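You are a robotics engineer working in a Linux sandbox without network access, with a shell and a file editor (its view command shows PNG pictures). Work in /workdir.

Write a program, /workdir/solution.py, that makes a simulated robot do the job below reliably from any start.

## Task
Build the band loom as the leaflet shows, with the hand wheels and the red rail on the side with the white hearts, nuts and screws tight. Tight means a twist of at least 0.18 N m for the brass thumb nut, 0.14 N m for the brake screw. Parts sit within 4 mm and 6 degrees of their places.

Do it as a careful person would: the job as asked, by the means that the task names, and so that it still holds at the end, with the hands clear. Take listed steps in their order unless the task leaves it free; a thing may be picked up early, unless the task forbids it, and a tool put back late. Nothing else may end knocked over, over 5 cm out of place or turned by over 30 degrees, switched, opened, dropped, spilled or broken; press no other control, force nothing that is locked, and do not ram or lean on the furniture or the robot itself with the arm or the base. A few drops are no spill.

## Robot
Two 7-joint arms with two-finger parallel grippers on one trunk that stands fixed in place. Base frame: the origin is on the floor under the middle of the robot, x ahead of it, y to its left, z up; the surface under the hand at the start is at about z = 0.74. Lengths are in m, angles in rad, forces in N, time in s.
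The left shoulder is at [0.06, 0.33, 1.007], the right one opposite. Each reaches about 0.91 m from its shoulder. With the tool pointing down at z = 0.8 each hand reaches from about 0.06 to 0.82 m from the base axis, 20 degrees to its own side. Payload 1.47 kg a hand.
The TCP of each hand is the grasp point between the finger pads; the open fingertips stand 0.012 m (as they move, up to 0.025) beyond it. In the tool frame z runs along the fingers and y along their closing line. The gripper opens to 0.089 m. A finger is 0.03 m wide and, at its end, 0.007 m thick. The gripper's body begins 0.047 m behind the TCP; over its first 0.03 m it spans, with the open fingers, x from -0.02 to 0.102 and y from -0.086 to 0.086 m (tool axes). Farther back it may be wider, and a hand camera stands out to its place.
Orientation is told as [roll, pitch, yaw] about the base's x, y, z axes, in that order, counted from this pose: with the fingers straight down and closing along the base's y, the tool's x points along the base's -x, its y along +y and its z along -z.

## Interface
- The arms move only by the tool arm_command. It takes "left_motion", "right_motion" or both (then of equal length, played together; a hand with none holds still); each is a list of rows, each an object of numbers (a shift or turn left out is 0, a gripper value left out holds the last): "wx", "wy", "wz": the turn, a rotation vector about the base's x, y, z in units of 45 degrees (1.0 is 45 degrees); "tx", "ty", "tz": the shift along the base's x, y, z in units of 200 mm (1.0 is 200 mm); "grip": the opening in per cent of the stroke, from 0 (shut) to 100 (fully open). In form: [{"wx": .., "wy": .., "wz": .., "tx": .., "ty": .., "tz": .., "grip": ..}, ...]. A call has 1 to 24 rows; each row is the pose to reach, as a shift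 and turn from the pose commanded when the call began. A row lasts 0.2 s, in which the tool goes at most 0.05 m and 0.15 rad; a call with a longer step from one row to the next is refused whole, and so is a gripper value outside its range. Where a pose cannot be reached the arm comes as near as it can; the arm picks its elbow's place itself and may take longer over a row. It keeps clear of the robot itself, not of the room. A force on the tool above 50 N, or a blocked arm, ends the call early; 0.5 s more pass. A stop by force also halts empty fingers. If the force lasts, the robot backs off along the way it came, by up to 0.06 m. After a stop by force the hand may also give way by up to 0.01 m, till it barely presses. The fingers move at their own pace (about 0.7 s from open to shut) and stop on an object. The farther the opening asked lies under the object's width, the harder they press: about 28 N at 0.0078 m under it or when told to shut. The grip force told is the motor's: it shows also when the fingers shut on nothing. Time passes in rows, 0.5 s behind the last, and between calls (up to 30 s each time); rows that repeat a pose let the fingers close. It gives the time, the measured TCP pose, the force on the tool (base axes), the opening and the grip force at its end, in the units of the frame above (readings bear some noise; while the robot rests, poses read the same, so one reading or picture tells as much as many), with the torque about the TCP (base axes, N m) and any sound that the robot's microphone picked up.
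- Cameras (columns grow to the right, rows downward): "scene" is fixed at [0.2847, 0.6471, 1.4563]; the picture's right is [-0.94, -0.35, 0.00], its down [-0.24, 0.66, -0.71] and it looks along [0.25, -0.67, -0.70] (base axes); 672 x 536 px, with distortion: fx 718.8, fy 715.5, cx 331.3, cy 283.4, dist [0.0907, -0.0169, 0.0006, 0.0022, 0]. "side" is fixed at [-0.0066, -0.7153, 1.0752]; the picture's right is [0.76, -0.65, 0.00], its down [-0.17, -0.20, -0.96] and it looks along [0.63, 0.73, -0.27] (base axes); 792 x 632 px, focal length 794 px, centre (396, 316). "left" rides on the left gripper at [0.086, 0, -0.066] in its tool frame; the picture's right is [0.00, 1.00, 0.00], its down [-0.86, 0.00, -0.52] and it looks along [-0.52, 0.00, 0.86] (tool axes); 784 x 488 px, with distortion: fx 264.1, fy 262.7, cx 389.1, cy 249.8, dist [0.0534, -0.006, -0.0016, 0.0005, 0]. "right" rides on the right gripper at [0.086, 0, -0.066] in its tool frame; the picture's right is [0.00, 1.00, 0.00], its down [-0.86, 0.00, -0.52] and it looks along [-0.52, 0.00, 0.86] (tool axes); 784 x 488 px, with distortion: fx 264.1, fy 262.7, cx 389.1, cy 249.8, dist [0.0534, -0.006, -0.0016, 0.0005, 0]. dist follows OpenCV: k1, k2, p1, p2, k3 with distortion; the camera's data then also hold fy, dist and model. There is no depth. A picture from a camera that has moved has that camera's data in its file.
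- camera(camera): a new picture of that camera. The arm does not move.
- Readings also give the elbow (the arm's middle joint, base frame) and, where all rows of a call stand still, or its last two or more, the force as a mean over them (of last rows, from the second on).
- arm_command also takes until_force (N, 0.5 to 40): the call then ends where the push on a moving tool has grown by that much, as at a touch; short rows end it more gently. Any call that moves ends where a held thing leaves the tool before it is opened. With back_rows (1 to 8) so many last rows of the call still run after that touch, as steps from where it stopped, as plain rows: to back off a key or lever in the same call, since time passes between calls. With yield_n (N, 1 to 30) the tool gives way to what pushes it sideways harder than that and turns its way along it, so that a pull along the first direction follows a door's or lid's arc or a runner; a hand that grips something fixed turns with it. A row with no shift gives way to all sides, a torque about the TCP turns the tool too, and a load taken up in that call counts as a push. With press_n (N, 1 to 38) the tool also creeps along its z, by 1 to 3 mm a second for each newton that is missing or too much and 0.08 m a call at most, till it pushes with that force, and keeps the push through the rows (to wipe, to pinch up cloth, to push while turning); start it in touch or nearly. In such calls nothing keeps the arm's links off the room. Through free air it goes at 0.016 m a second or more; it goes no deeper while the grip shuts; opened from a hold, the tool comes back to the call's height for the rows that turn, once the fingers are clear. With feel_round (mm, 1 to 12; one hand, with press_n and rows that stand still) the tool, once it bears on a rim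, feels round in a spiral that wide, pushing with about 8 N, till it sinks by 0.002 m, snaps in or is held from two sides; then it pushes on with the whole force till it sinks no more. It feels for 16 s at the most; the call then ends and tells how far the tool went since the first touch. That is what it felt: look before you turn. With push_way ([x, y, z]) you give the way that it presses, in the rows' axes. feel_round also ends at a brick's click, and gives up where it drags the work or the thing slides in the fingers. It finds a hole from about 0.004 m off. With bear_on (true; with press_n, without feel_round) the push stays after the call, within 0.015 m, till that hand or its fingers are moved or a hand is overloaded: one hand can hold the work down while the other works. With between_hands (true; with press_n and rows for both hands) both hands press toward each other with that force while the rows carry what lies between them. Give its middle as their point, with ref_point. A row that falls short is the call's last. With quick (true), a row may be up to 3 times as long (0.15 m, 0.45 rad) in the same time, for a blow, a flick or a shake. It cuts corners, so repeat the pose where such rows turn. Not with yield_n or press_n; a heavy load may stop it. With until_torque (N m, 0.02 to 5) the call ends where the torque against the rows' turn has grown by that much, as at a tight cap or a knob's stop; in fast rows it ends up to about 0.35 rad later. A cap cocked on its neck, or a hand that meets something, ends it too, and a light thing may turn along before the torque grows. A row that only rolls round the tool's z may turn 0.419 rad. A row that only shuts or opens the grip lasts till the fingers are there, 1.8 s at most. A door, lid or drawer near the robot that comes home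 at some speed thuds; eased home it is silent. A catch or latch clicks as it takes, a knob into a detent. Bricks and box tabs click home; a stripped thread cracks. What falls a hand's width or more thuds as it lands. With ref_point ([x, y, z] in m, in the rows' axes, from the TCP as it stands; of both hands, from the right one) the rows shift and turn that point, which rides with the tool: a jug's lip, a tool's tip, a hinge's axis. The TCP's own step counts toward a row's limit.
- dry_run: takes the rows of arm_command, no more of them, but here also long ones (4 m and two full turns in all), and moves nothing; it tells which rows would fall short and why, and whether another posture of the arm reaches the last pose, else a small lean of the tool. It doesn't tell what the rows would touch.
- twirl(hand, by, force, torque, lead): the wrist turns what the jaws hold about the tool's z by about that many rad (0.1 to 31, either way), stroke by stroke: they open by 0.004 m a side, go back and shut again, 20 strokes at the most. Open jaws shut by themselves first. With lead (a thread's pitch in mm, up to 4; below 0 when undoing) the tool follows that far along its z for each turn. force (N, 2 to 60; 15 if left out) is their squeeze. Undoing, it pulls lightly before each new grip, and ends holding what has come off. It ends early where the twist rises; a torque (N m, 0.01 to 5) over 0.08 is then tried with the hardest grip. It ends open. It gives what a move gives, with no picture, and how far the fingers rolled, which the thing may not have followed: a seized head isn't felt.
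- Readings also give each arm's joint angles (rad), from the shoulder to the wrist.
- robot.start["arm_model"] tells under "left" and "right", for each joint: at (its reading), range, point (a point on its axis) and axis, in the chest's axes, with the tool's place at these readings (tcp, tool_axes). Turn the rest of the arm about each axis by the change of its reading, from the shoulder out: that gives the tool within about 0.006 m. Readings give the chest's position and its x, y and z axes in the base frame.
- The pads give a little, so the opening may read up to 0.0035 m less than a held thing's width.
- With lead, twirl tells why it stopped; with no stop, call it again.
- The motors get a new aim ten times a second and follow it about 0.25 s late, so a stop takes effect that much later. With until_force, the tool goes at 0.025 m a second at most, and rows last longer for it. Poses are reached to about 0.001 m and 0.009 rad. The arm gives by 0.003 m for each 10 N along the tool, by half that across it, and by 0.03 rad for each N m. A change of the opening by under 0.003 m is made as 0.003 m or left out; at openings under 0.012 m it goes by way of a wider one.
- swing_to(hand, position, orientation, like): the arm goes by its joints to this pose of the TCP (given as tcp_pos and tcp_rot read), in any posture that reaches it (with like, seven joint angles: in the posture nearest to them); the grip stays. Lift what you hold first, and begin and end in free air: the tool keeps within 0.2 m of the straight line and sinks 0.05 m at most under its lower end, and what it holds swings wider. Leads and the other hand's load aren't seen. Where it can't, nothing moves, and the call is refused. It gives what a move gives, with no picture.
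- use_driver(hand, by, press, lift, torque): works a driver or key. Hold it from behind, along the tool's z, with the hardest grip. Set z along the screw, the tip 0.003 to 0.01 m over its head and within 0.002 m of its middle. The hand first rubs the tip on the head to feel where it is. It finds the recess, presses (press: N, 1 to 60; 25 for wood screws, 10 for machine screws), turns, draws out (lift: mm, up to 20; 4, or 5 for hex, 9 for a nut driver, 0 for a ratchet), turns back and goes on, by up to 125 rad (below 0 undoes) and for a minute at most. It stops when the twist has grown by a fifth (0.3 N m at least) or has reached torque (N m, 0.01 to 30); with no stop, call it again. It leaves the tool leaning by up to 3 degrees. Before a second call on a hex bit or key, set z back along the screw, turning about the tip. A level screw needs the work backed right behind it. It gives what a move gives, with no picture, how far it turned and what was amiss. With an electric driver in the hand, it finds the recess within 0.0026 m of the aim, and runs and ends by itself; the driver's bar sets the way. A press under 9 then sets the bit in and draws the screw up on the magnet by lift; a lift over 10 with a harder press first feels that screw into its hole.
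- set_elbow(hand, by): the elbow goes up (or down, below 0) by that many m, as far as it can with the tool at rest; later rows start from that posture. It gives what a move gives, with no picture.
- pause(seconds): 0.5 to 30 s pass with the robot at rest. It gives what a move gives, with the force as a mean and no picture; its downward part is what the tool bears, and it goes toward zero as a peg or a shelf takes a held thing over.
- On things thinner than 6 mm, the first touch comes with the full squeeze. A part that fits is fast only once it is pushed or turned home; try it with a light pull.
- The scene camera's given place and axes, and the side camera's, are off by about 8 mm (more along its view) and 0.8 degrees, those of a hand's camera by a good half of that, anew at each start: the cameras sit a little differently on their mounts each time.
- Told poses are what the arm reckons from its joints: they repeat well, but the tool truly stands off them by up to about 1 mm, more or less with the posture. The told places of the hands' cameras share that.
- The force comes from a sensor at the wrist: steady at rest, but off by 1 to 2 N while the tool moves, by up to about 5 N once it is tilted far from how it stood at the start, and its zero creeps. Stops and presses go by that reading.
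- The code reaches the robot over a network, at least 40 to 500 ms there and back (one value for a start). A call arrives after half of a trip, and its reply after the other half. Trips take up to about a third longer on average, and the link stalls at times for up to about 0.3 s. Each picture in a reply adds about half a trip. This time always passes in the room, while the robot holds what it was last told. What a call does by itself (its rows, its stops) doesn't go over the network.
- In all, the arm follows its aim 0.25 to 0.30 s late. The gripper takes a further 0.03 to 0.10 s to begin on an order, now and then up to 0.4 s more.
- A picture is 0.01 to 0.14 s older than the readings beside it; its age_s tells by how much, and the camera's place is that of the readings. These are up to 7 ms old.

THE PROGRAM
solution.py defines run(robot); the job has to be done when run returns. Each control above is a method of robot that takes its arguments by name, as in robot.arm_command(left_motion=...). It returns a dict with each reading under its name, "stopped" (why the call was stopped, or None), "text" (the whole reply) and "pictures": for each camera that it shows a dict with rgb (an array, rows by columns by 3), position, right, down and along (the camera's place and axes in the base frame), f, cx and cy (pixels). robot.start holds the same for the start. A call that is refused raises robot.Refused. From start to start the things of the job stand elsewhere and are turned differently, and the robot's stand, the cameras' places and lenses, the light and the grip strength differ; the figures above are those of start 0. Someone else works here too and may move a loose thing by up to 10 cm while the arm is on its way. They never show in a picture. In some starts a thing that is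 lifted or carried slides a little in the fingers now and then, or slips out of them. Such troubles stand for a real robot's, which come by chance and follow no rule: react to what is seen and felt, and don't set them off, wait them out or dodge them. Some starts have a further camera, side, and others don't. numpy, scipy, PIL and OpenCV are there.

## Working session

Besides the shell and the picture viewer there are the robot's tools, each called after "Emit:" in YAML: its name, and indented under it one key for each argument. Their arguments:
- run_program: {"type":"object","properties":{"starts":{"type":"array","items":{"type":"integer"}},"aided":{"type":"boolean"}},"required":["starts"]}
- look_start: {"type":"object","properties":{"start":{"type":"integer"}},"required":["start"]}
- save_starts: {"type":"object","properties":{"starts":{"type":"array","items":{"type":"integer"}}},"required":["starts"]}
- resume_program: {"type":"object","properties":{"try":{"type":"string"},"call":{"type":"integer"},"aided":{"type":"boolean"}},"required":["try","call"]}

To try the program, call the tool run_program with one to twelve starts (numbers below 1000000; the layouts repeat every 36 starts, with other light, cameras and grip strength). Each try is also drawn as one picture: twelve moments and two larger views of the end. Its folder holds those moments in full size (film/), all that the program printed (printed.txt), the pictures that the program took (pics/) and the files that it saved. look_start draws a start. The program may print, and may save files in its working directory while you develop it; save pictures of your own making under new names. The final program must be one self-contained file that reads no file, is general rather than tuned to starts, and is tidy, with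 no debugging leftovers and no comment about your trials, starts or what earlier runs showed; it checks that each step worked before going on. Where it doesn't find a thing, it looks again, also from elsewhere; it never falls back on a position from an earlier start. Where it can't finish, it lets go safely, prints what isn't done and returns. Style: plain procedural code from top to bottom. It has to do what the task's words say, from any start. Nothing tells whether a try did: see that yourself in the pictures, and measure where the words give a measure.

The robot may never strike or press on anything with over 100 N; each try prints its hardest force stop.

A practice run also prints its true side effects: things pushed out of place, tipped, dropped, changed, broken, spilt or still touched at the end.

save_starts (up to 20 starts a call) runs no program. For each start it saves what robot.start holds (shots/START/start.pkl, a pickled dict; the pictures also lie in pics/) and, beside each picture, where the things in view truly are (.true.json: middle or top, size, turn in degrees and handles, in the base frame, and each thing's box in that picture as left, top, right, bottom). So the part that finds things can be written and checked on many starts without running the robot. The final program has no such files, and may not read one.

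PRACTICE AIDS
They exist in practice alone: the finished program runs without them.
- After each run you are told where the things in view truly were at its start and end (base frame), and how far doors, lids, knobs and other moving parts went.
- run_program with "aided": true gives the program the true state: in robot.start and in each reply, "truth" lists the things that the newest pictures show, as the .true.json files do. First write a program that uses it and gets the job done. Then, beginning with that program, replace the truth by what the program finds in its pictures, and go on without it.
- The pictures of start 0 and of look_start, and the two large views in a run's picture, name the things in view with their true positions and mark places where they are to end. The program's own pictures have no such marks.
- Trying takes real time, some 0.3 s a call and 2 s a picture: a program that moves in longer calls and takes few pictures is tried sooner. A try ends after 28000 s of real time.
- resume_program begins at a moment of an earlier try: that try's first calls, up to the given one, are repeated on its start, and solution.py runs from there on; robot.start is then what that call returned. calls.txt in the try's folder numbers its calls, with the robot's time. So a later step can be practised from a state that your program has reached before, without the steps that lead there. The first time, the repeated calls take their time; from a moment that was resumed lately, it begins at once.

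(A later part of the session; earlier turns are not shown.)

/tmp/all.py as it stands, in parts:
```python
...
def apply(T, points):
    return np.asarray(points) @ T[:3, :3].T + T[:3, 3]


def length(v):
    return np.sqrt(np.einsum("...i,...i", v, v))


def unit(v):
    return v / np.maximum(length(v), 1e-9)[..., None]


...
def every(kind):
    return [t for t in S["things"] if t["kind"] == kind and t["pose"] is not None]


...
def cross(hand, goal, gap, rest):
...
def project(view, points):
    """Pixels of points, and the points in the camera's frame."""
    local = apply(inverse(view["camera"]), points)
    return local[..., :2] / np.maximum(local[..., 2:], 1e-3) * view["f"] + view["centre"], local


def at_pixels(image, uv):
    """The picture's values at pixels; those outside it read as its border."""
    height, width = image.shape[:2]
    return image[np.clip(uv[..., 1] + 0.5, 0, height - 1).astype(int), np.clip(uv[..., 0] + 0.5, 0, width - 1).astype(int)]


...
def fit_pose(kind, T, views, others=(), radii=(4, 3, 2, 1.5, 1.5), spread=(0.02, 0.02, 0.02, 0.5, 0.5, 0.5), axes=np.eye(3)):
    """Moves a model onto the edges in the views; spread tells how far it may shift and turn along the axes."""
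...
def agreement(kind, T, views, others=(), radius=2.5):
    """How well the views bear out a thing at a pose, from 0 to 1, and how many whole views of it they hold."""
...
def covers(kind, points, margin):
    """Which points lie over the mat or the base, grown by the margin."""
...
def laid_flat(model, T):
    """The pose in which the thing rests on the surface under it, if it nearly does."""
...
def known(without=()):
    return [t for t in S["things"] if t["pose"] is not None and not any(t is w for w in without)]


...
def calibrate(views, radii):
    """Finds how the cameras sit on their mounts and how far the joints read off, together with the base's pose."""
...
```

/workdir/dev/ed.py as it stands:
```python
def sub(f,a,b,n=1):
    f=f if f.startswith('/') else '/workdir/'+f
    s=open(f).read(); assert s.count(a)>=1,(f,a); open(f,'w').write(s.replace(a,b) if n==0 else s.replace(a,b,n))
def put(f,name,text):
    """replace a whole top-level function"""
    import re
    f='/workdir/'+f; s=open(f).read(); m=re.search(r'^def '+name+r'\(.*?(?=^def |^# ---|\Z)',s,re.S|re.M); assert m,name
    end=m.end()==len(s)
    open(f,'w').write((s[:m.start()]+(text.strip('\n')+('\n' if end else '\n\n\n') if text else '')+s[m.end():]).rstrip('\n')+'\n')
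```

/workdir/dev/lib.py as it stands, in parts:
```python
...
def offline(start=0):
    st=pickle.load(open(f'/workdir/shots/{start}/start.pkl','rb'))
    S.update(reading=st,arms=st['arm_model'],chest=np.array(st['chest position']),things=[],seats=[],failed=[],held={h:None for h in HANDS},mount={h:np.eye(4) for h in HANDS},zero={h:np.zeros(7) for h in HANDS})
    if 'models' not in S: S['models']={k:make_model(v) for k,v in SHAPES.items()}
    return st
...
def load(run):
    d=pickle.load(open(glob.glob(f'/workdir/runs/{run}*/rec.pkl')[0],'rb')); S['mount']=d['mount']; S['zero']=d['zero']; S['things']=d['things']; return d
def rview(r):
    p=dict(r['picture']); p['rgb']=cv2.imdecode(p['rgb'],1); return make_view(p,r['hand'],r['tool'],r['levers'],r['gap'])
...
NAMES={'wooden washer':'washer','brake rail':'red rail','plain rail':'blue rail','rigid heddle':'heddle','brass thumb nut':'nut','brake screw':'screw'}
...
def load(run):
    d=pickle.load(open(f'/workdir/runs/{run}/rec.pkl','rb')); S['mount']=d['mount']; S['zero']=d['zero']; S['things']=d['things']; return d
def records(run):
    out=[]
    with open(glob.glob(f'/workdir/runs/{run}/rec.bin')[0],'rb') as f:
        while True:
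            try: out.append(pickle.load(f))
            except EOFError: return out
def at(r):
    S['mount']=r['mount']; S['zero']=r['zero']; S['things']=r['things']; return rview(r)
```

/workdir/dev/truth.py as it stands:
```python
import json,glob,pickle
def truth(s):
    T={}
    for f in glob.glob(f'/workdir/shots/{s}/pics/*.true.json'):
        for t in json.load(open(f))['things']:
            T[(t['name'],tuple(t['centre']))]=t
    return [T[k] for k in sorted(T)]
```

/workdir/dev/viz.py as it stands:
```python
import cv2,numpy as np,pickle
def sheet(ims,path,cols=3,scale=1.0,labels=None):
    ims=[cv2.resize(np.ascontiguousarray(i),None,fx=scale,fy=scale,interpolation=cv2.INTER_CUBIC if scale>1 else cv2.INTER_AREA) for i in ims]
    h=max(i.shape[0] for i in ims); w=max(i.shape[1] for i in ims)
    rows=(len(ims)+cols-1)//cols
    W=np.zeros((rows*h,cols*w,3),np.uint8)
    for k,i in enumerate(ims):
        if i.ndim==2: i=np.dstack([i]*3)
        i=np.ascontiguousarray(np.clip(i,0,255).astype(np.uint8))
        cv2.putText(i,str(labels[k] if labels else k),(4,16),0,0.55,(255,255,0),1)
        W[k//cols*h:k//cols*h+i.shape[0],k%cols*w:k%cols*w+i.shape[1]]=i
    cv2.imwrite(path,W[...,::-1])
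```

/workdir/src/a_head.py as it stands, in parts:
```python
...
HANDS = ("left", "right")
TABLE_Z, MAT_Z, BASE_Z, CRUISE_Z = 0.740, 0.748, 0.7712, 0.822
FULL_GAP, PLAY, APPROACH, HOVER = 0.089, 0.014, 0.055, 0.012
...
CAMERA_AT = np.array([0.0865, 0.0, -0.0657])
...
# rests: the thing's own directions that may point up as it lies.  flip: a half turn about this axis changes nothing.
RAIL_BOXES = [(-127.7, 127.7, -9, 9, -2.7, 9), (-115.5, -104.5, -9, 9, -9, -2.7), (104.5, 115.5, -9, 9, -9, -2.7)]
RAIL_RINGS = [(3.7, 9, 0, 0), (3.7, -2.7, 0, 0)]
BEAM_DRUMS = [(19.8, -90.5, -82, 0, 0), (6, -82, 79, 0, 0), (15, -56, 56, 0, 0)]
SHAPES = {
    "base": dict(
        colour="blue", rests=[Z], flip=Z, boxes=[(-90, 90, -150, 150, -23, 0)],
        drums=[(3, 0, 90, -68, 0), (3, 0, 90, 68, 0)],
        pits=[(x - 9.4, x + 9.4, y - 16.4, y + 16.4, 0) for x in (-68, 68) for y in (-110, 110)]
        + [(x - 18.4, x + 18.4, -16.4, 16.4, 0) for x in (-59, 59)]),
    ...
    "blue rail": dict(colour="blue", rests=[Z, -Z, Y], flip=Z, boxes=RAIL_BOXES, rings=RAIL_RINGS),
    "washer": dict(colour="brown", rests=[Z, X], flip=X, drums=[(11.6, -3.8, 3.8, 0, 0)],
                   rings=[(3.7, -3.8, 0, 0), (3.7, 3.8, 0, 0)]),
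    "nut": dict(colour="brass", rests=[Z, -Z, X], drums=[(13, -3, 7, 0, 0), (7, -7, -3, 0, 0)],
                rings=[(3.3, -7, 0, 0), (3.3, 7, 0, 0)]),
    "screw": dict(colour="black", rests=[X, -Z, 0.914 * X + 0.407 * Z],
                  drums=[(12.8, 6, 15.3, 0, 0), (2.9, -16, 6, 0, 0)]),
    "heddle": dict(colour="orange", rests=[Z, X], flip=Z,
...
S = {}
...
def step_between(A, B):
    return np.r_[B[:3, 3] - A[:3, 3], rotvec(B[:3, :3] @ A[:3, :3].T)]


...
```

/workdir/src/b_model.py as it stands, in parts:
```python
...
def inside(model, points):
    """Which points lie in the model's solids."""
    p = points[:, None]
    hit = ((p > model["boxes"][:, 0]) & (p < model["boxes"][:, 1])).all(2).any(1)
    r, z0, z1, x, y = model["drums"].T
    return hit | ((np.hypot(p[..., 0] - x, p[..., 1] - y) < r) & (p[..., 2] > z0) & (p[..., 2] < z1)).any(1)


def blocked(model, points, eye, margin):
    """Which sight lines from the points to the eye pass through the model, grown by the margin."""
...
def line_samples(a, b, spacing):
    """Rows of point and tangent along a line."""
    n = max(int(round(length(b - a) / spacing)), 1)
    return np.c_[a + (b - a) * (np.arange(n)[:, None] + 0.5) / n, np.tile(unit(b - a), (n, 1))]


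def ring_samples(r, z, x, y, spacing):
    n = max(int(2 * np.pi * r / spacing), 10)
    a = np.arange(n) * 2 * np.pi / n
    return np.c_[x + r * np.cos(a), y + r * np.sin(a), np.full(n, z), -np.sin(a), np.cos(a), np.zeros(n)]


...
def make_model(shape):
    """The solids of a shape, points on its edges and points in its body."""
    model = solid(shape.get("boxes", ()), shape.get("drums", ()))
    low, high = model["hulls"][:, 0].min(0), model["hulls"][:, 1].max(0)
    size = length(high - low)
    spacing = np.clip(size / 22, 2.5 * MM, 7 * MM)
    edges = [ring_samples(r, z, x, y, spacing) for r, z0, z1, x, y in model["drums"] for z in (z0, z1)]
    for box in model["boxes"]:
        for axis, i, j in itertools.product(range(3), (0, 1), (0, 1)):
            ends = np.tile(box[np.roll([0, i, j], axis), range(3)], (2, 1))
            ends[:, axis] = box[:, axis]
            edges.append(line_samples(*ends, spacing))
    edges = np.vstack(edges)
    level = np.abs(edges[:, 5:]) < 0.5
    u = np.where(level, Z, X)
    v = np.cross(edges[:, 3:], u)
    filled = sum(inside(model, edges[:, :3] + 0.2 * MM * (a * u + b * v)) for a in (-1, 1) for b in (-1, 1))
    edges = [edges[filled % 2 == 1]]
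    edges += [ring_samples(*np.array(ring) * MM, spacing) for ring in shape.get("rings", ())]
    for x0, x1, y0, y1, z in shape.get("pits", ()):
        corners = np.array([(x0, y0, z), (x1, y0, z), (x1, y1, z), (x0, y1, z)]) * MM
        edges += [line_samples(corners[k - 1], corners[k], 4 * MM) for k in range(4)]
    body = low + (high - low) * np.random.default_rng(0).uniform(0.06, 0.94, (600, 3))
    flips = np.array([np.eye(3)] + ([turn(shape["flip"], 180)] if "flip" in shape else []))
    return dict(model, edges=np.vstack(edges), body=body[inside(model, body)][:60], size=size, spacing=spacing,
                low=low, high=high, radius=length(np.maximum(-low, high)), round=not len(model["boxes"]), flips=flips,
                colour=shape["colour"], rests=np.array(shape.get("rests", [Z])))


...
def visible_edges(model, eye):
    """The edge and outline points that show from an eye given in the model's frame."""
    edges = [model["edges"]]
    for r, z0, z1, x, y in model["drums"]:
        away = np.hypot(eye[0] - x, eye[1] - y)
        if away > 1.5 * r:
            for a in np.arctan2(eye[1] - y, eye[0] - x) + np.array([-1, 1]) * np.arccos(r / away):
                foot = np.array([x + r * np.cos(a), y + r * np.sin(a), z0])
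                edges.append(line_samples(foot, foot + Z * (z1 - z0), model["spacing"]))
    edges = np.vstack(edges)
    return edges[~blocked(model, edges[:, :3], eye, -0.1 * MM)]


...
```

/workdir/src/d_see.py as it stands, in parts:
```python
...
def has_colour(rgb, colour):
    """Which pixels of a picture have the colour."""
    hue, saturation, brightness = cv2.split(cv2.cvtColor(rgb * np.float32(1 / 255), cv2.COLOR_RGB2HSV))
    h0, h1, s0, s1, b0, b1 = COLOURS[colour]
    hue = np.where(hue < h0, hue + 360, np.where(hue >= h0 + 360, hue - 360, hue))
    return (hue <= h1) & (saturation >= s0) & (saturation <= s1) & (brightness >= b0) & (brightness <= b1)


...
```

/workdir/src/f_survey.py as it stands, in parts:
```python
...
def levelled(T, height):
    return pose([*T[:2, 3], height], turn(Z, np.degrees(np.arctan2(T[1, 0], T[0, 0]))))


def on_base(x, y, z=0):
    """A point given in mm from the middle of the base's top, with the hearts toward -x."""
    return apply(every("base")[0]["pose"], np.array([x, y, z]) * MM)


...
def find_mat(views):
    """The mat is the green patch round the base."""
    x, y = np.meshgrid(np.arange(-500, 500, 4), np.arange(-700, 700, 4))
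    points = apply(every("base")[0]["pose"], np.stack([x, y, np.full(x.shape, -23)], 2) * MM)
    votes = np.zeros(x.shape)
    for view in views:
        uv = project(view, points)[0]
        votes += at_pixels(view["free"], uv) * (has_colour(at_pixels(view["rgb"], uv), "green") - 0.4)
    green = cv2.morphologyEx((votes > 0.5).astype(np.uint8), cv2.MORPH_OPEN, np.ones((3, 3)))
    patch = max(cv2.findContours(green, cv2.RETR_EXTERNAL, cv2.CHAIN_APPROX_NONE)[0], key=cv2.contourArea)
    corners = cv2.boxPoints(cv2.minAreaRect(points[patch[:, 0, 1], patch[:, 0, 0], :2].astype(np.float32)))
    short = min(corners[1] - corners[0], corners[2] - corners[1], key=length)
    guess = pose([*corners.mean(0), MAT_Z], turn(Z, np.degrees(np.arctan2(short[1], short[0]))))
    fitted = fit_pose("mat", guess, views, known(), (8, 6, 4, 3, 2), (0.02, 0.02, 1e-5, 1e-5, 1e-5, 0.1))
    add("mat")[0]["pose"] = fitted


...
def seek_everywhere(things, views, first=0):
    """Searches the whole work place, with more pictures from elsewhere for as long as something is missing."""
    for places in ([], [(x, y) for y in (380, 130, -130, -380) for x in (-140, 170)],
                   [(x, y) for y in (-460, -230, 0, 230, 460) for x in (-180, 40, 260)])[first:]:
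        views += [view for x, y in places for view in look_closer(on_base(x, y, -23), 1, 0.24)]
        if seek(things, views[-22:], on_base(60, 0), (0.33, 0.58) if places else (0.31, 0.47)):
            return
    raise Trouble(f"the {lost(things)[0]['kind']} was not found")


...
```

View /workdir/pics/a.png

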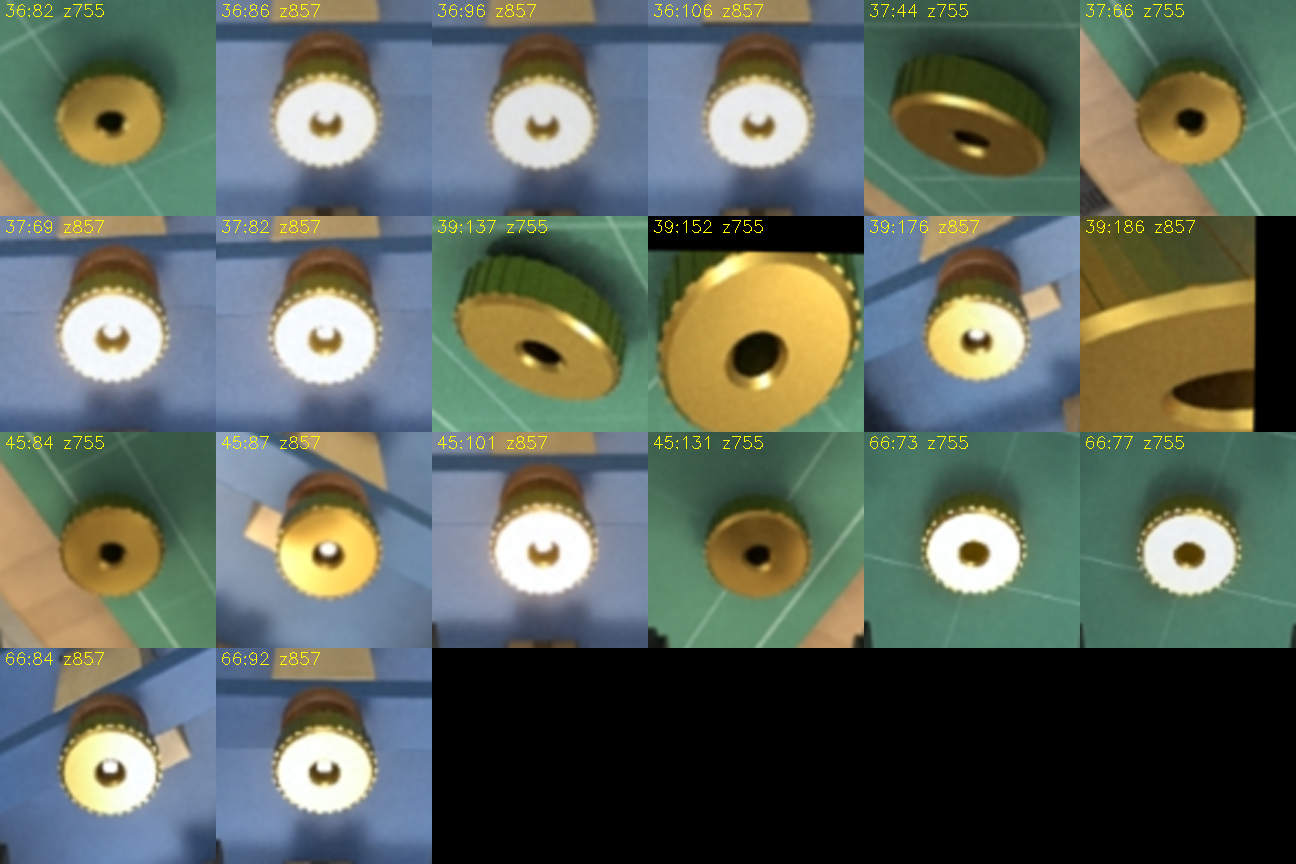

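```bash
cd /workdir; cat > dev/s3.py <<'EOF'
"""first-attempt insertions"""
import re,glob,sys,numpy as np
from scipy.spatial.transform import Rotation
np.set_printoptions(precision=1,suppress=True,linewidth=170)
num=lambda s:np.array([float(x) for x in re.findall(r'-?\d+\.?\d*',s)])
rows=[]
for f in sorted(glob.glob('/workdir/runs/'+sys.argv[1]+'*/log.txt')):
    L=open(f).read().split('\n'); cur=None
    for l in L:
        t=l[12:]
        m=re.search(r'PLAN (.*) (left|right) .* (final|stop)',l)
        if m: cur=dict(run=f.split('start')[1].split('/')[0],kind=m[1],hand=m[2],inh=[],ok=m[3]=='final'); rows.append(cur); continue
        if cur is None: continue
        if 'TROUBLE' in l and 'left' not in cur: cur['ok']=False
        m=re.search(r'in hand (\S+) \[(.*?)\] slid\? (\S+)',l)
        if m and 'left' not in cur:
            cur['inh'].append(num(m[2]))
            if float(m[3])>float(m[1])+0.115: cur['ok']=False
        m=re.search(r' r=\[(.*?)\] F=\[(.*?)\] gap=(\S+)',l)
        if m and 'left' not in cur: cur['r']=num(m[1]); cur['gap']=float(m[3])
        m=re.search(r'\] left (\S+)$',l)
        if m and 'left' not in cur: cur['left']=float(m[1]); cur['t']=num(l[:12])[1]
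        m=re.search(r'felt \[(.*?)\]',l)
        if m and 'felt' not in cur: cur['felt']=num(m[1]); cur['dt']=num(l[:12])[1]-cur['t']
for c in sorted([c for c in rows if c['ok'] and 'left' in c],key=lambda c:(c['kind'],round(c['gap']/3),c['r'][1])):
    R=Rotation.from_euler('xyz',c['r'],degrees=True).as_matrix()@np.diag([-1,1,-1]); y=R[:,1]; x=np.cross(y,[0,0,-1])
    f=c.get('felt')
    if len(sys.argv)>2 and f is None: continue
    print(c['run'],c['kind'][:7],c['hand'][0],c['gap'],c['r'][:2].astype(int),sum(c['inh'])[[0,1,2,4]],'left',c['left'],'' if f is None else f"felt {np.array([f[:3]@x,f[:3]@y,f[2]])} {c['dt']:.0f}s")
EOF
python3 dev/s3.py 012 | grep -v "beam"
```

```text
66 blue ra l 17.9 [ 0 -1] [ 0.1  0.5 -1.2 13.2] left 15.1 felt [-0.2 -1.8 -1.6] 5s
36 blue ra r 18.0 [0 0] [-0.3  0.6  0.5  2. ] left 15.2 felt [-2.  -0.7 -1. ] 6s
37 blue ra r 18.0 [0 0] [ -0.6   0.3  -0.3 -12.2] left 14.8 felt [-1.1 -0.9 -2. ] 18s
45 blue ra l 18.0 [0 0] [-0.2 -0.3  0.1 -4.7] left -0.6 
39 blue ra r 17.8 [ 0 16] [  0.3  -0.3  -0.2 -17.6] left -0.8 
36 cloth b r 29.1 [0 0] [ 0.1  0.4 -0.2  1.6] left -0.3 
37 cloth b r 29.1 [0 0] [ 0.1 -0.1 -0.6  0.8] left 0.4 
39 cloth b r 29.0 [0 0] [-0.1  0.  -0.7  5.7] left 0.3 
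45 cloth b r 29.2 [0 0] [ 0.   0.  -0.1  5.9] left -0.2 
66 cloth b r 29.1 [0 0] [ 0.7  0.6  0.1 -6. ] left -0.3 
45 grooved r 32.0 [  0 -45] [ 0.   0.3 -0.3  9.6] left -0.3 
45 grooved l 32.0 [ 0 -1] [-0.5  0.6  2.4 11.2] left 13.6 felt [-2.7 -1.3 -0.5] 13s
36 grooved l 32.0 [0 0] [-0.2  0.1  0.2 -5.1] left -0.4 
36 grooved l 32.0 [0 0] [-0.4 -0.1  1.1 -7.6] left 0.2 
37 grooved l 32.1 [1 0] [-2.   0.5  0.2  3.9] left -0.4 
38 grooved r 32.1 [0 0] [ 0.   0.   0.3 -1.8] left 15.4 felt [-3.6  7.8 14.5] 13s
38 grooved r 32.1 [1 0] [-0.7 -0.4  0.1 -6.2] left 15.6 felt [-3.2  6.9 14.7] 9s
38 grooved r 32.1 [0 0] [-0.5 -0.1  0.5 -6.2] left 83.2 felt [-1.8 -0.5 14.8] 8s
38 grooved l 32.1 [1 0] [-0.5  0.6  0.4 -4.9] left 15.3 felt [ 0.4 -0.4 -0.9] 7s
39 grooved l 31.8 [0 0] [-0.6 -0.5 -0.2  2.7] left 14.7 felt [-2.8  4.5 -1. ] 18s
39 grooved l 31.8 [0 0] [-1.  -0.3  0.4  3.6] left 102.5 felt [-2.6  0.9 23. ] 9s
66 grooved l 32.0 [0 0] [-0.2 -0.5 -0.1  0.1] left -0.5 
66 grooved l 32.0 [0 0] [  0.   -0.1   0.1 -10.9] left -0.6 
37 grooved l 32.1 [0 1] [ -0.4   0.2  -0.1 -13.5] left -0.1 
38 grooved l 32.1 [0 1] [-1.6  0.6  0.5 -6.2] left 14.4 felt [-0.7 -0.3 -1. ] 3s
38 grooved l 32.1 [1 1] [-0.7  0.6  0.2 -7.9] left 83.2 felt [-8.9  2.  15.1] 14s
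39 grooved l 31.8 [0 1] [-0.2 -0.4  0.  -5.4] left 14.9 felt [-0.4  0.1 -0.3] 4s
36 notched l 18.0 [  0 -45] [ -0.6  -0.6   1.  -10.2] left 15.2 felt [-1.3 -0.2 -1. ] 6s
38 notched l 18.1 [  0 -45] [-0.6  0.5  0.2 -3.6] left 15.2 felt [-1.1  0.1 -0.9] 7s
41 notched l 18.0 [ 1 15] [ 0.8  0.6  0.  -0.6] left -0.8 
55 notched l 18.0 [ 1 15] [1.1 0.3 0.1 0.2] left 13.1 felt [ 1.1  5.4 -1.5] 10s
36 notched l 18.0 [ 1 60] [-0.5  0.5 -0.1 -0.9] left -1.3 
45 notched r 18.0 [ 1 60] [-1.   0.1  0.5  7.8] left -0.3 
45 notched r 32.0 [  0 -45] [ 0.3  0.3  0.7 -9.6] left -0.3 
66 notched r 32.0 [  0 -45] [-0.5 -0.4  1.  -4.7] left -0.4 
37 notched r 32.1 [  0 -44] [ -0.2  -0.1   0.9 -18.2] left -0.6 
38 notched l 32.1 [  0 -43] [  0.8   0.8   2.1 -24.9] left 15.0 felt [-1.  -0.5 -1.3] 6s
48 notched l 32.0 [ 0 -1] [-0.4  0.5 -0.2 17.2] left 12.3 felt [-2.9 -1.1 -3.2] 18s
48 notched l 32.0 [ 0 -1] [ 0.2  0.2  0.1 13.7] left 13.3 felt [-4.2 -5.7 -2.2] 18s
52 notched l 32.0 [ 0 -1] [-0.8 -0.6  0.1 11.6] left -0.9 
55 notched l 31.9 [ 0 -1] [ 0.5  0.3 -0.4  6.6] left -0.3 
57 notched l 32.0 [ 0 -1] [-0.7 -0.5  0.3 12.1] left 13.7 felt [-7.  -2.6 -0.5] 10s
36 notched l 32.0 [0 0] [-0.3 -0.3 -0.2 -3.7] left -0.3 
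37 notched l 32.1 [0 0] [-0.5  0.6  0.3  7.6] left 13.0 felt [-3.3 -0.9 -1.2] 19s
38 notched l 32.1 [0 0] [-0.6  0.8  0.4 -4.9] left -1.0 
52 notched l 32.0 [0 0] [-1.  -0.2 -0.6 -3.2] left 13.6 felt [-4.2 -3.8 -0.4] 19s
55 notched l 31.9 [0 0] [-0.3  0.6 -0.4  4.9] left -0.5 
57 notched l 32.0 [-1  0] [-0.2 -0.2  0.1  5.4] left -0.6 
66 notched l 32.0 [0 0] [-0.6 -0.4  0.1  4.4] left -0.7 
66 notched l 32.0 [0 0] [-0.4 -0.3 -0.3 -0.5] left 13.9 felt [-2.3 -0.5 -2. ] 18s
36 notched l 32.0 [0 1] [  0.   -0.5   2.6 -20.6] left 0.9 
41 notched l 31.9 [0 1] [ -1.1   0.1  -0.6 -17.8] left 14.5 felt [-3.7 -2.2  0.5] 10s
45 notched l 32.0 [0 1] [ -0.7   0.1  -0.2 -12.7] left 13.8 felt [ 0.3  0.  -0.9] 3s
37 notched l 32.1 [ 1 15] [-0.5  0.7  0.1  2.3] left -0.6 
37 notched l 32.1 [ 0 15] [ 0.4  0.6 -0.2 -0.8] left 13.8 felt [ 0.6 -0.5 -0.8] 3s
41 notched l 31.9 [ 0 15] [-0.5  0.   0.2 -6. ] left 3.4 felt [-1.8  1.5  2.7] 18s
55 notched l 31.9 [ 0 15] [-0.7  1.2 -0.7  8.2] left 14.9 felt [-1.4  0.7 -2.4] 5s
52 notched l 32.0 [ 0 30] [-0.4 -0.2  0.2 -0.1] left 12.2 felt [-0.5  0.2 -1.7] 3s
39 notched l 31.8 [ 0 31] [-0.5 -0.5  0.7 -2.8] left 13.2 felt [-2.3 -1.5 -2.5] 18s
66 notched r 32.0 [ 0 60] [-1.   0.3  0.9  6.6] left -1.3 
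37 nut l 26.4 [ 0 -2] [-0.7  0.3  0.6 35.4] left 13.1 felt [-2.1  3.4 11.3] 18s
36 nut l 26.4 [0 0] [-0.4  0.4  0.4 -1.8] left -1.2 
45 nut l 25.9 [0 0] [-1.  -0.1  0.1  0.1] left 12.4 felt [-6.  -5.9 11. ] 11s
45 nut r 25.6 [0 1] [ -0.7   0.   -0.6 -11.6] left 13.7 felt [-2.1  2.2 11.8] 17s
36 red rai l 18.0 [0 0] [ 0.4  0.9 -0.3  8.6] left -0.1 
37 red rai l 18.0 [0 0] [ 0.2  0.9 -0.4 -2. ] left 0.1 
39 red rai r 17.8 [0 0] [ 0.2 -0.5 -0.1 -7. ] left -0.8 
45 red rai l 18.0 [0 0] [ 0.2 -0.4  0.2 -5.7] left -0.8 
66 red rai r 17.9 [0 0] [ 0.2 -0.1 -0.9 -7.2] left -0.1 
36 screw l 25.2 [0 0] [-0.8  0.2 -0.5  6.1] left -5.8 
66 screw l 25.6 [  0 -43] [  0.5   0.5   0.  -46.8] left 13.7 felt [-0.4 -0.  12. ] 17s
36 screw l 27.6 [ 0 45] [ 0.4  0.5  0.1 -3.7] left -1.6 
36 warp be r 39.2 [0 0] [ 0.2 -0.1  0.9 -3.2] left -1.1 
37 warp be r 39.3 [0 0] [-0.5 -0.1  0.1 -6.2] left -0.6 
39 warp be r 38.8 [0 0] [ 0.3  0.2 -0.2 -0.9] left -0.2 
45 warp be r 39.2 [0 0] [-0.2 -0.4  0.  -5.7] left -0.6 
66 warp be l 39.2 [0 0] [ 0.  -0.4 -0.3 -6.1] left -0.3 
36 washer r 23.6 [ 0 -2] [-0.6  0.3 -0.2 30.9] left 21.9 felt [-0.   0.5 -2.2] 4s
37 washer r 23.7 [ 0 -2] [-0.6  0.  -0.6 32.9] left 2.6 felt [-1.5 -1.2 -0.9] 8s
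39 washer l 24.1 [ 0 -2] [-1.  -0.3 -0.9 25.5] left 0.1 
39 washer l 23.4 [ 0 -2] [-1.3 -0.1 -1.1 26. ] left 0.6 
36 washer l 23.2 [ 0 -1] [-0.3  0.3 -0.3 19.7] left -0.2 
37 washer l 23.1 [ 0 -1] [ 0.   0.4 -0.1 16.6] left -0.3 
45 washer l 23.9 [ 0 -1] [-0.8 -0.2 -0.4 19.2] left 2.3 felt [ 0.   2.2 -0.6] 8s
45 washer l 23.9 [ 0 -1] [-0.5 -0.3 -0.3 25.2] left -0.4 
66 washer l 24.0 [ 0 -1] [-0.9  0.2 -0.8 11.2] left 2.5 felt [-1.8 -0.4 -3.4] 8s
66 washer l 22.7 [0 0] [-1.2  0.1 -0.7  1.3] left 0.6 
```

```bash
cd /workdir; cat > dev/w3.py <<'EOF'
"""closest views of each kind"""
import sys; sys.path.insert(0,'/workdir/dev')
from lib import *
import os
offline()
best={}
for run in sorted(os.path.basename(p) for p in glob.glob('/workdir/runs/012*')):
    R=records(run)
    for i,r in enumerate(R):
        cam=apply(r['tool'],CAMERA_AT); ax=r['tool'][:3,:3]@CAMERA_AXES
        for t in r['truth'] or []:
            c=np.array(t['centre']); l=(c-cam)@ax
            if l[2]>0.02 and abs(l[0]/l[2])<1.0 and -0.7<l[1]/l[2]<0.1:
                best.setdefault(NAMES.get(t['name'],t['name']),[]).append((l[2],run,i,c))
ims=[];lab=[]
for k in ('notched post','grooved post','washer','nut','screw','red rail'):
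    seen=set()
    for d,run,i,c in sorted(best[k],key=lambda a:a[0]):
        if run in seen: continue
        seen.add(run)
        v=at(records(run)[i]); uv=project(v,c)[0].astype(int)
        ims.append(cv2.copyMakeBorder(v['rgb'],80,80,80,80,0)[uv[1]:uv[1]+160,uv[0]:uv[0]+160]); lab.append(f"{run[9:]}:{i} d{d*1000:.0f}")
        if len(seen)==2: break
sheet(ims,'pics/a.png',cols=4,scale=2,labels=lab)
EOF
python3 dev/w3.py
```

```text
(no output)
```

View /workdir/pics/a.png

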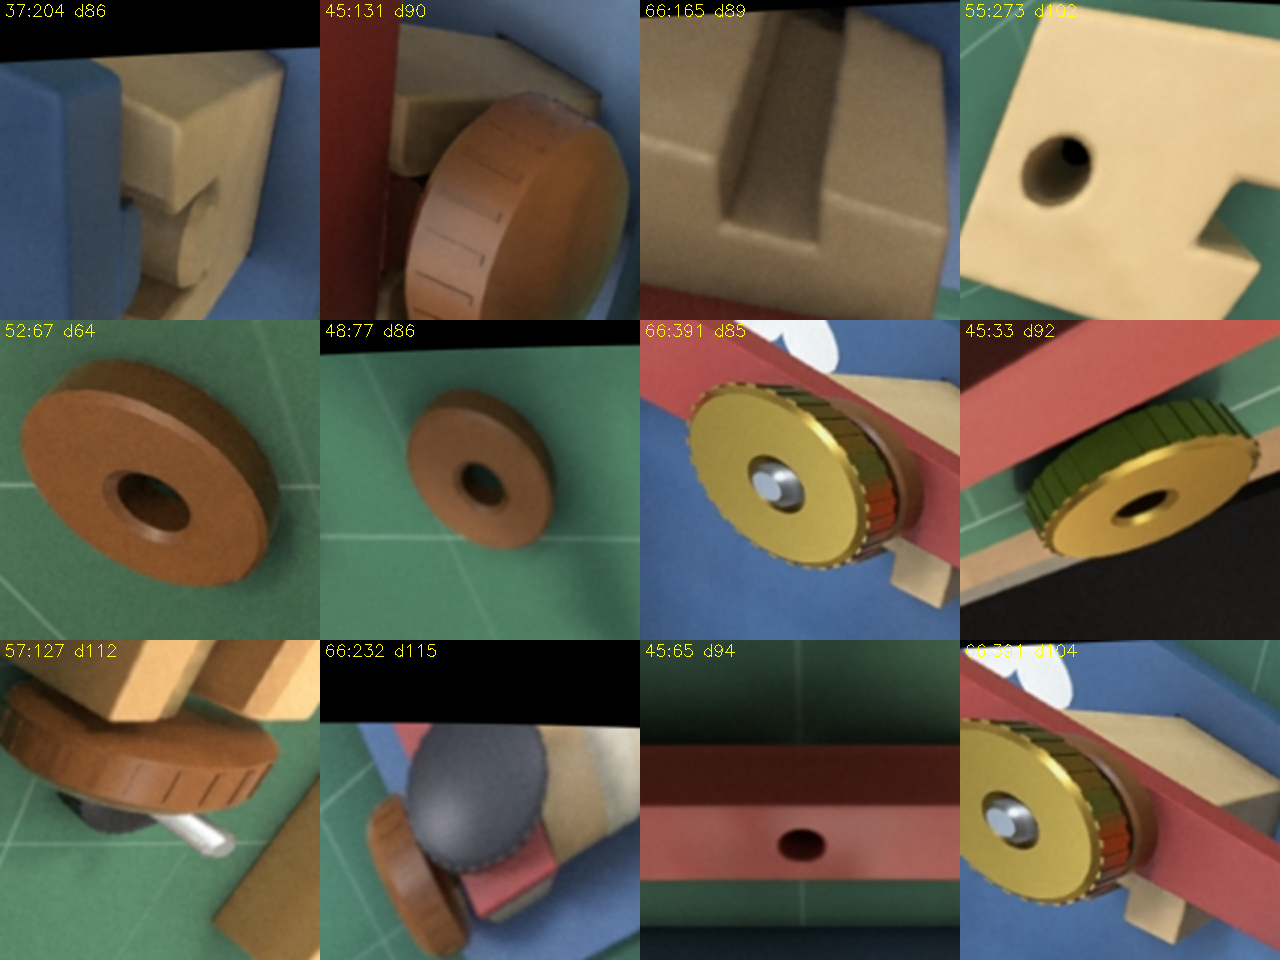

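```bash
cd /workdir; cp -r src dev/src_012; python3 - <<'EOF'
import sys; sys.path.insert(0,'/workdir/dev')
from ed import *
sub('src/b_model.py','''    filled = sum(inside(model, edges[:, :3] + 0.2 * MM * (a * u + b * v)) for a in (-1, 1) for b in (-1, 1))
    edges = [edges[filled % 2 == 1]]
    edges += [ring_samples(*np.array(ring) * MM, spacing) for ring in shape.get("rings", ())]
''','''    corners = np.array([a * u + b * v for a in (-1, 1) for b in (-1, 1)])
    filled = np.array([inside(model, edges[:, :3] + 0.2 * MM * corner) for corner in corners])
    edges[:, 6:] = shape.get("bevel", 0) * MM * (corners * filled[..., None]).sum(0) * (2 - filled.sum(0))[:, None]
    edges = [edges[filled.sum(0) % 2 == 1]]
    edges += [ring_samples(*np.array(ring) * MM, spacing) for ring in shape.get("rings", ())]
''')
sub('src/b_model.py','v = np.cross(edges[:, 3:], u)','v = np.cross(edges[:, 3:6], u)')
sub('src/b_model.py','level = np.abs(edges[:, 5:]) < 0.5','level = np.abs(edges[:, 5:6]) < 0.5')
sub('src/b_model.py','''"""Rows of point and tangent along a line."""''','''"""Rows of point, tangent and shift by the bevel along a line."""''')
sub('src/b_model.py','np.tile(unit(b - a), (n, 1))]','np.tile(unit(b - a), (n, 1)), np.zeros((n, 3))]')
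sub('src/b_model.py','-np.sin(a), np.cos(a), np.zeros(n)]','-np.sin(a), np.cos(a), np.zeros((n, 4))]')
sub('src/b_model.py','''    return edges[~blocked(model, edges[:, :3], eye, -0.1 * MM)]''','''    edges = edges[~blocked(model, edges[:, :3], eye, -0.1 * MM)]
    return np.c_[edges[:, :3] + edges[:, 6:], edges[:, 3:6]]''')
EOF
cat > dev/c2.py <<'EOF'
"""bevel per kind: residuals with the true height"""
import sys; sys.path.insert(0,'/workdir/dev')
from lib import *
import os
offline()
kinds=sys.argv[1].split(','); bev=[0,0.2,0.4,0.6,0.8]
res={k:[] for k in kinds}
for run in sorted(os.path.basename(p) for p in glob.glob('/workdir/runs/012*')):
    R=records(run); n=next(i for i,r in enumerate(R) if sum(t['kind']=='screw' and t['pose'] is not None for t in r['things'])==2)
    S['mount'],S['zero'],S['things']=R[n]['mount'],R[n]['zero'],R[n]['things']
    V=[rview(r) for r in R[:n+1]]
    for t in known():
        k=t['kind']
        if k not in kinds: continue
        m=S['models'][k]; flat=laid_flat(m,t['pose']) if k!='base' else t['pose']
        if flat is None or (k!='base' and not covers('mat',apply(flat,m['body']),-0.004).all()): continue
        vs=sorted([v for v in V if at_pixels(v['free'],project(v,flat[:3,3])[0]) and project(v,flat[:3,3])[1][2]>0.05],key=lambda v:length(project(v,flat[:3,3])[1]))[:12 if k=='base' else 6]
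        row=[]
        for b in bev:
            S['models'][k]=make_model(dict(SHAPES[k],bevel=b))
            T=fit_pose(k,flat,vs,known([t]),(3,2,1.5,1.5),(0.02,0.02,0.02,1e-4,1e-4,0.5))
            row.append((agreement(k,T,vs,known([t]),1.5)[0],(T[2,3]-flat[2,3])*1000))
        S['models'][k]=m; res[k].append(row)
for k in kinds:
    a=np.array(res[k]); print(k,len(a),'score',a[:,:,0].mean(0).round(3),'dz',np.median(a[:,:,1],0).round(2),'sd',a[:,2,1].std().round(2))
EOF
(python3 dev/c2.py "notched post,washer,nut,screw" & python3 dev/c2.py "base,grooved post,red rail,blue rail"; wait)
```

```text
notched post 21 score [0.63  0.67  0.598 0.474 0.375] dz [-0.66 -0.5  -0.41 -0.39 -0.41] sd 0.21
washer 19 score [0.723 0.725 0.663 0.586 0.514] dz [-0.41 -0.37 -0.48 -0.66 -0.73] sd 0.22
nut 12 score [0.517 0.551 0.571 0.567 0.532] dz [-1.18 -0.99 -0.82 -0.67 -0.57] sd 0.23
screw 21 score [0.504 0.533 0.51  0.452 0.392] dz [-0.5  -0.46 -0.31 -0.38 -0.29] sd 0.38
base 11 score [0.778 0.778 0.731 0.659 0.589] dz [0.03 0.2  0.35 0.45 0.43] sd 0.06
grooved post 14 score [0.686 0.744 0.675 0.542 0.433] dz [-0.5  -0.33 -0.2  -0.19 -0.36] sd 0.14
red rail 11 score [0.804 0.784 0.673 0.564 0.491] dz [-0.93 -0.8  -0.58 -0.46 -0.39] sd 0.26
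blue rail 6 score [0.751 0.814 0.714 0.553 0.431] dz [-0.44 -0.3  -0.21 -0.14 -0.05] sd 0.12
```

```bash
cd /workdir; python3 - <<'EOF'
import sys; sys.path.insert(0,'/workdir/dev')
from ed import *
f='src/a_head.py'
sub(f,'0.740, 0.748, 0.7712, 0.822','0.740, 0.748, 0.772, 0.822')
sub(f,'boxes=[(-90, 90, -150, 150, -23, 0)]','bevel=0.1, boxes=[(-90, 90, -150, 150, -24, 0)]')
sub(f,'RAIL_BOXES = [(-127.7, 127.7, -9, 9, -2.7, 9), (-115.5, -104.5, -9, 9, -9, -2.7), (104.5, 115.5, -9, 9, -9, -2.7)]','RAIL_BOXES = [(-128, 128, -9, 9, -3, 9), (-115.7, -104.3, -9, 9, -9, -3), (104.3, 115.7, -9, 9, -9, -3)]')
sub(f,'(3.7, -2.7, 0, 0)]','(3.7, -3, 0, 0)]')
sub(f,'drums=[(11.6, -3.8, 3.8, 0, 0)],\n                   rings=[(3.7, -3.8, 0, 0), (3.7, 3.8, 0, 0)]','bevel=0.45, drums=[(12, -4, 4, 0, 0)],\n                   rings=[(3.7, -3.7, 0, 0), (3.7, 3.7, 0, 0)]')
sub(f,'rests=[Z, -Z, X], drums','rests=[Z, -Z, X], bevel=0.5, drums')
sub(f,'rings=[(3.3, -7, 0, 0), (3.3, 7, 0, 0)]','rings=[(3.5, -6.7, 0, 0), (3.5, 6.7, 0, 0)]')
sub(f,'drums=[(12.8, 6, 15.3, 0, 0), (2.9, -16, 6, 0, 0)]','bevel=0.5, drums=[(13, 6, 16, 0, 0), (3, -16, 6, 0, 0)]')
sub('src/b_model.py','shape.get("bevel", 0)','shape.get("bevel", 0.2)')
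sub('src/d_see.py','''    return (hue <= h1) & (saturation >= s0) & (saturation <= s1) & (brightness >= b0) & (brightness <= b1)''','''    glare = (brightness > 0.85) & (saturation < 0.25) & (colour == "brass")
    return glare | ((hue <= h1) & (saturation >= s0) & (saturation <= s1) & (brightness >= b0) & (brightness <= b1))''')
sub('src/f_survey.py','np.full(x.shape, -23)','np.full(x.shape, -24)')
sub('src/f_survey.py','on_base(x, y, -23)','on_base(x, y, -24)')
f='src/i_task.py'
for a,b in (('18.8','18'),('38.8','38'),('55.6','55'),('68.6','68'),('85.7','85'),('45.8','45'),('11.2','11')): sub(f,a,b,0)
EOF
cat > dev/recal.py <<'EOF'
"""recalibrate the 012 runs in the present frame"""
import sys; sys.path.insert(0,'/workdir/dev')
from lib import *
import os
offline(); out={}
for run in sorted(os.path.basename(p) for p in glob.glob('/workdir/runs/012*')):
    R=records(run); n=next(i for i,r in enumerate(R) if sum(t['kind']=='screw' and t['pose'] is not None for t in r['things'])==2)
    S['mount'],S['zero'],S['things']=dict(R[n]['mount']),dict(R[n]['zero']),R[n]['things']
    V=[rview(r) for r in R[:n]]
    b=every('base')[0]; b['pose']=levelled(b['pose'],BASE_Z); calibrate(V,(3,2,2,1.5,1.5))
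    out[run]=dict(mount=dict(S['mount']),zero=dict(S['zero']),n=n)
    print(run,n,[ (step_between(np.eye(4),S['mount'][h])*1000).round(1) for h in HANDS], round(agreement('base',b['pose'],V,known([b]))[0],2))
pickle.dump(out,open('/workdir/dev/cal012.pkl','wb'))
EOF
python3 dev/recal.py
cat >> dev/lib.py <<'EOF'
def runs(prefix): 
    import os
    return sorted(os.path.basename(p) for p in glob.glob('/workdir/runs/'+prefix+'*'))
_records=records
def records(run):
    R=_records(run)
    if run.startswith('012'):
        c=pickle.load(open('/workdir/dev/cal012.pkl','rb'))[run]
        for r in R:
            r['mount'],r['zero']=c['mount'],c['zero']
            for t in r['things']:
                if t['kind']=='base' and t['pose'] is not None: t['pose']=levelled(t['pose'],BASE_Z)
    return R
def surveyed(R): return next(i for i,r in enumerate(R) if sum(t['kind']=='screw' and t['pose'] is not None for t in r['things'])==2)
EOF
cat > dev/c3.py <<'EOF'
"""shape variants per kind in close views"""
import sys; sys.path.insert(0,'/workdir/dev')
from lib import *
offline()
k=sys.argv[1]; base=SHAPES[k]
variants_=eval(sys.argv[2]); models=[make_model(dict(base,**v)) for v in variants_]; res=[]
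for run in runs('012'):
    R=records(run); n=surveyed(R); S['mount'],S['zero'],S['things']=R[n]['mount'],R[n]['zero'],R[n]['things']
    for t in every(k):
        m=S['models'][k]; flat=laid_flat(m,t['pose'])
        if flat is None or not covers('mat',apply(flat,m['body']),-0.004).all(): continue
        rs=[]
        for r in R:
            c=[a for a in r['truth'] or [] if NAMES.get(a['name'],a['name'])==k and length(np.array(a['centre'])-flat[:3,3])<0.003]
            if c: rs.append((length(apply(r['tool'],CAMERA_AT)-flat[:3,3]),r))
        vs=[v for v in (rview(r) for d,r in sorted(rs,key=lambda a:a[0])[:9]) if at_pixels(v['free'],project(v,flat[:3,3])[0])][:5]
        if len(vs)<3: continue
        row=[]
        for mm in models:
            S['models'][k]=mm
            T=fit_pose(k,flat,vs,known([t]),(3,2,1.5,1.5),(0.02,0.02,0.02,0.01,0.01,0.5))
            row.append((agreement(k,T,vs,known([t]),1.5)[0],(T[2,3]-flat[2,3])*1000))
        S['models'][k]=m; res.append(row)
a=np.array(res); print(k,len(a))
for v,s,z in zip(variants_,a[:,:,0].mean(0),np.median(a[:,:,1],0)): print('  ',v,round(s,3),round(z,2))
EOF
(python3 dev/c3.py nut "[dict(bevel=b,drums=[(13,z,7,0,0),(r,-7,z,0,0)],rings=[(h,-6.7,0,0),(h,6.7,0,0)]) for b,z,r,h in ((.5,-3,7,3.5),(.3,-3,7,3.5),(.7,-3,7,3.5),(.5,-2,7,3.5),(.5,-1,7,3.5),(.5,-3,6,3.5),(.5,-3,8,3.5),(.5,-3,7,3.2),(.5,-3,7,3.8))]"; python3 dev/c3.py "notched post" "[dict(bevel=b) for b in (.1,.15,.2,.25)]" ) &
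python3 dev/c3.py washer "[dict(bevel=b,drums=[(r,-4,4,0,0)],rings=[(h,-3.7,0,0),(h,3.7,0,0)]) for b,r,h in ((.45,12,3.7),(.3,12,3.7),(.6,12,3.7),(.3,11.8,3.7),(.45,12,3.5),(.45,12,4))]"; python3 dev/c3.py screw "[dict(bevel=b,drums=[(r,z0,z1,0,0),(3,-16,z0,0,0)]) for b,r,z0,z1 in ((.5,13,6,16),(.3,13,6,16),(.7,13,6,16),(.3,13,6,15),(.3,13,6,15.5),(.3,13,5.5,15),(.3,13,6.5,15),(.3,13,6,14.5))]"; wait
```

```text
012_start36 21 [array([ 0.4, -1. , -7. , -0.2,  0.2, -0.9]), array([-0.2, -2.3,  5.6,  9.9,  4.2,  0.1])] 0.85
012_start37 24 [array([ 1.1,  3.2, 11.3,  3. , -0.4,  1.9]), array([ 2.2,  3. ,  6.3,  1.6, -1.3,  4.5])] 0.85
012_start38 24 [array([ 3.7, -0.8, -1.4, -1.3,  4.9,  1.3]), array([ 6.5,  1.6, -4.7, -2.9,  6. ,  0.7])] 0.83
012_start39 21 [array([ 3.8, -0.8, -0.5, -2.1, -7.3, -4. ]), array([ 3.3,  3.4, -3.7, -3.2,  0.5, -1.2])] 0.86
012_start41 24 [array([2.5, 1.4, 2. , 3.4, 3.4, 0.3]), array([ 3. ,  2.4, -2.3, -1.3,  3.5,  0.2])] 0.86
012_start45 24 [array([-1.5,  1.5,  0.3, -2. , -1.8,  2.4]), array([ 0.8,  1.7,  0.8,  2.1, -1.6,  2.5])] 0.85
012_start48 33 [array([  1.8,   5.6, -10.7,  -1. ,  11.9,  -1.9]), array([ 2.5, -1.4, -3. , -6. , -0.1,  0. ])] 0.8
012_start52 21 [array([ 0.9, -2.8,  2.9,  3.3,  0.5, -5.4]), array([-1.9,  1.6,  4.9,  1.7,  2.2, -3.7])] 0.86
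012_start55 24 [array([-1.3, -4.1, 11.4,  4.5, -1. , -7. ]), array([ 0.1,  2.3,  0.1,  4.5,  1.6, -1.9])] 0.86
012_start57 24 [array([  0.1,   2.5,  -3.8, -11. ,   4.1,   6.4]), array([ 8.2, -0.4, -9.1,  3.4,  1.5,  1.5])] 0.85
012_start66 27 [array([-2. ,  1.6, -6.3, -4.9, -1.2, -3.4]), array([-0.7,  4.4,  6.9,  5. , -3.1, -1.3])] 0.82
nut 12
   {'bevel': 0.5, 'drums': [(13, -3, 7, 0, 0), (7, -7, -3, 0, 0)], 'rings': [(3.5, -6.7, 0, 0), (3.5, 6.7, 0, 0)]} 0.454 0.19
   {'bevel': 0.3, 'drums': [(13, -3, 7, 0, 0), (7, -7, -3, 0, 0)], 'rings': [(3.5, -6.7, 0, 0), (3.5, 6.7, 0, 0)]} 0.472 0.03
   {'bevel': 0.7, 'drums': [(13, -3, 7, 0, 0), (7, -7, -3, 0, 0)], 'rings': [(3.5, -6.7, 0, 0), (3.5, 6.7, 0, 0)]} 0.42 0.31
   {'bevel': 0.5, 'drums': [(13, -2, 7, 0, 0), (7, -7, -2, 0, 0)], 'rings': [(3.5, -6.7, 0, 0), (3.5, 6.7, 0, 0)]} 0.425 0.06
   {'bevel': 0.5, 'drums': [(13, -1, 7, 0, 0), (7, -7, -1, 0, 0)], 'rings': [(3.5, -6.7, 0, 0), (3.5, 6.7, 0, 0)]} 0.382 0.06
   {'bevel': 0.5, 'drums': [(13, -3, 7, 0, 0), (6, -7, -3, 0, 0)], 'rings': [(3.5, -6.7, 0, 0), (3.5, 6.7, 0, 0)]} 0.454 0.19
   {'bevel': 0.5, 'drums': [(13, -3, 7, 0, 0), (8, -7, -3, 0, 0)], 'rings': [(3.5, -6.7, 0, 0), (3.5, 6.7, 0, 0)]} 0.453 0.21
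   {'bevel': 0.5, 'drums': [(13, -3, 7, 0, 0), (7, -7, -3, 0, 0)], 'rings': [(3.2, -6.7, 0, 0), (3.2, 6.7, 0, 0)]} 0.454 0.19
   {'bevel': 0.5, 'drums': [(13, -3, 7, 0, 0), (7, -7, -3, 0, 0)], 'rings': [(3.8, -6.7, 0, 0), (3.8, 6.7, 0, 0)]} 0.454 0.19
washer 17
   {'bevel': 0.45, 'drums': [(12, -4, 4, 0, 0)], 'rings': [(3.7, -3.7, 0, 0), (3.7, 3.7, 0, 0)]} 0.589 -0.01
   {'bevel': 0.3, 'drums': [(12, -4, 4, 0, 0)], 'rings': [(3.7, -3.7, 0, 0), (3.7, 3.7, 0, 0)]} 0.599 -0.04
   {'bevel': 0.6, 'drums': [(12, -4, 4, 0, 0)], 'rings': [(3.7, -3.7, 0, 0), (3.7, 3.7, 0, 0)]} 0.529 0.09
   {'bevel': 0.3, 'drums': [(11.8, -4, 4, 0, 0)], 'rings': [(3.7, -3.7, 0, 0), (3.7, 3.7, 0, 0)]} 0.589 0.05
   {'bevel': 0.45, 'drums': [(12, -4, 4, 0, 0)], 'rings': [(3.5, -3.7, 0, 0), (3.5, 3.7, 0, 0)]} 0.589 -0.01
   {'bevel': 0.45, 'drums': [(12, -4, 4, 0, 0)], 'rings': [(4, -3.7, 0, 0), (4, 3.7, 0, 0)]} 0.589 -0.01
screw 6
   {'bevel': 0.5, 'drums': [(13, 6, 16, 0, 0), (3, -16, 6, 0, 0)]} 0.479 -0.0
   {'bevel': 0.3, 'drums': [(13, 6, 16, 0, 0), (3, -16, 6, 0, 0)]} 0.454 -0.13
   {'bevel': 0.7, 'drums': [(13, 6, 16, 0, 0), (3, -16, 6, 0, 0)]} 0.423 0.01
   {'bevel': 0.3, 'drums': [(13, 6, 15, 0, 0), (3, -16, 6, 0, 0)]} 0.454 -0.03
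   {'bevel': 0.3, 'drums': [(13, 6, 15.5, 0, 0), (3, -16, 6, 0, 0)]} 0.463 -0.12
   {'bevel': 0.3, 'drums': [(13, 5.5, 15, 0, 0), (3, -16, 5.5, 0, 0)]} 0.466 -0.08
   {'bevel': 0.3, 'drums': [(13, 6.5, 15, 0, 0), (3, -16, 6.5, 0, 0)]} 0.416 -0.11
   {'bevel': 0.3, 'drums': [(13, 6, 14.5, 0, 0), (3, -16, 6, 0, 0)]} 0.424 -0.15
notched post 21
   {'bevel': 0.1} 0.653 0.18
   {'bevel': 0.15} 0.657 0.22
   {'bevel': 0.2} 0.651 0.26
   {'bevel': 0.25} 0.64 0.26
```

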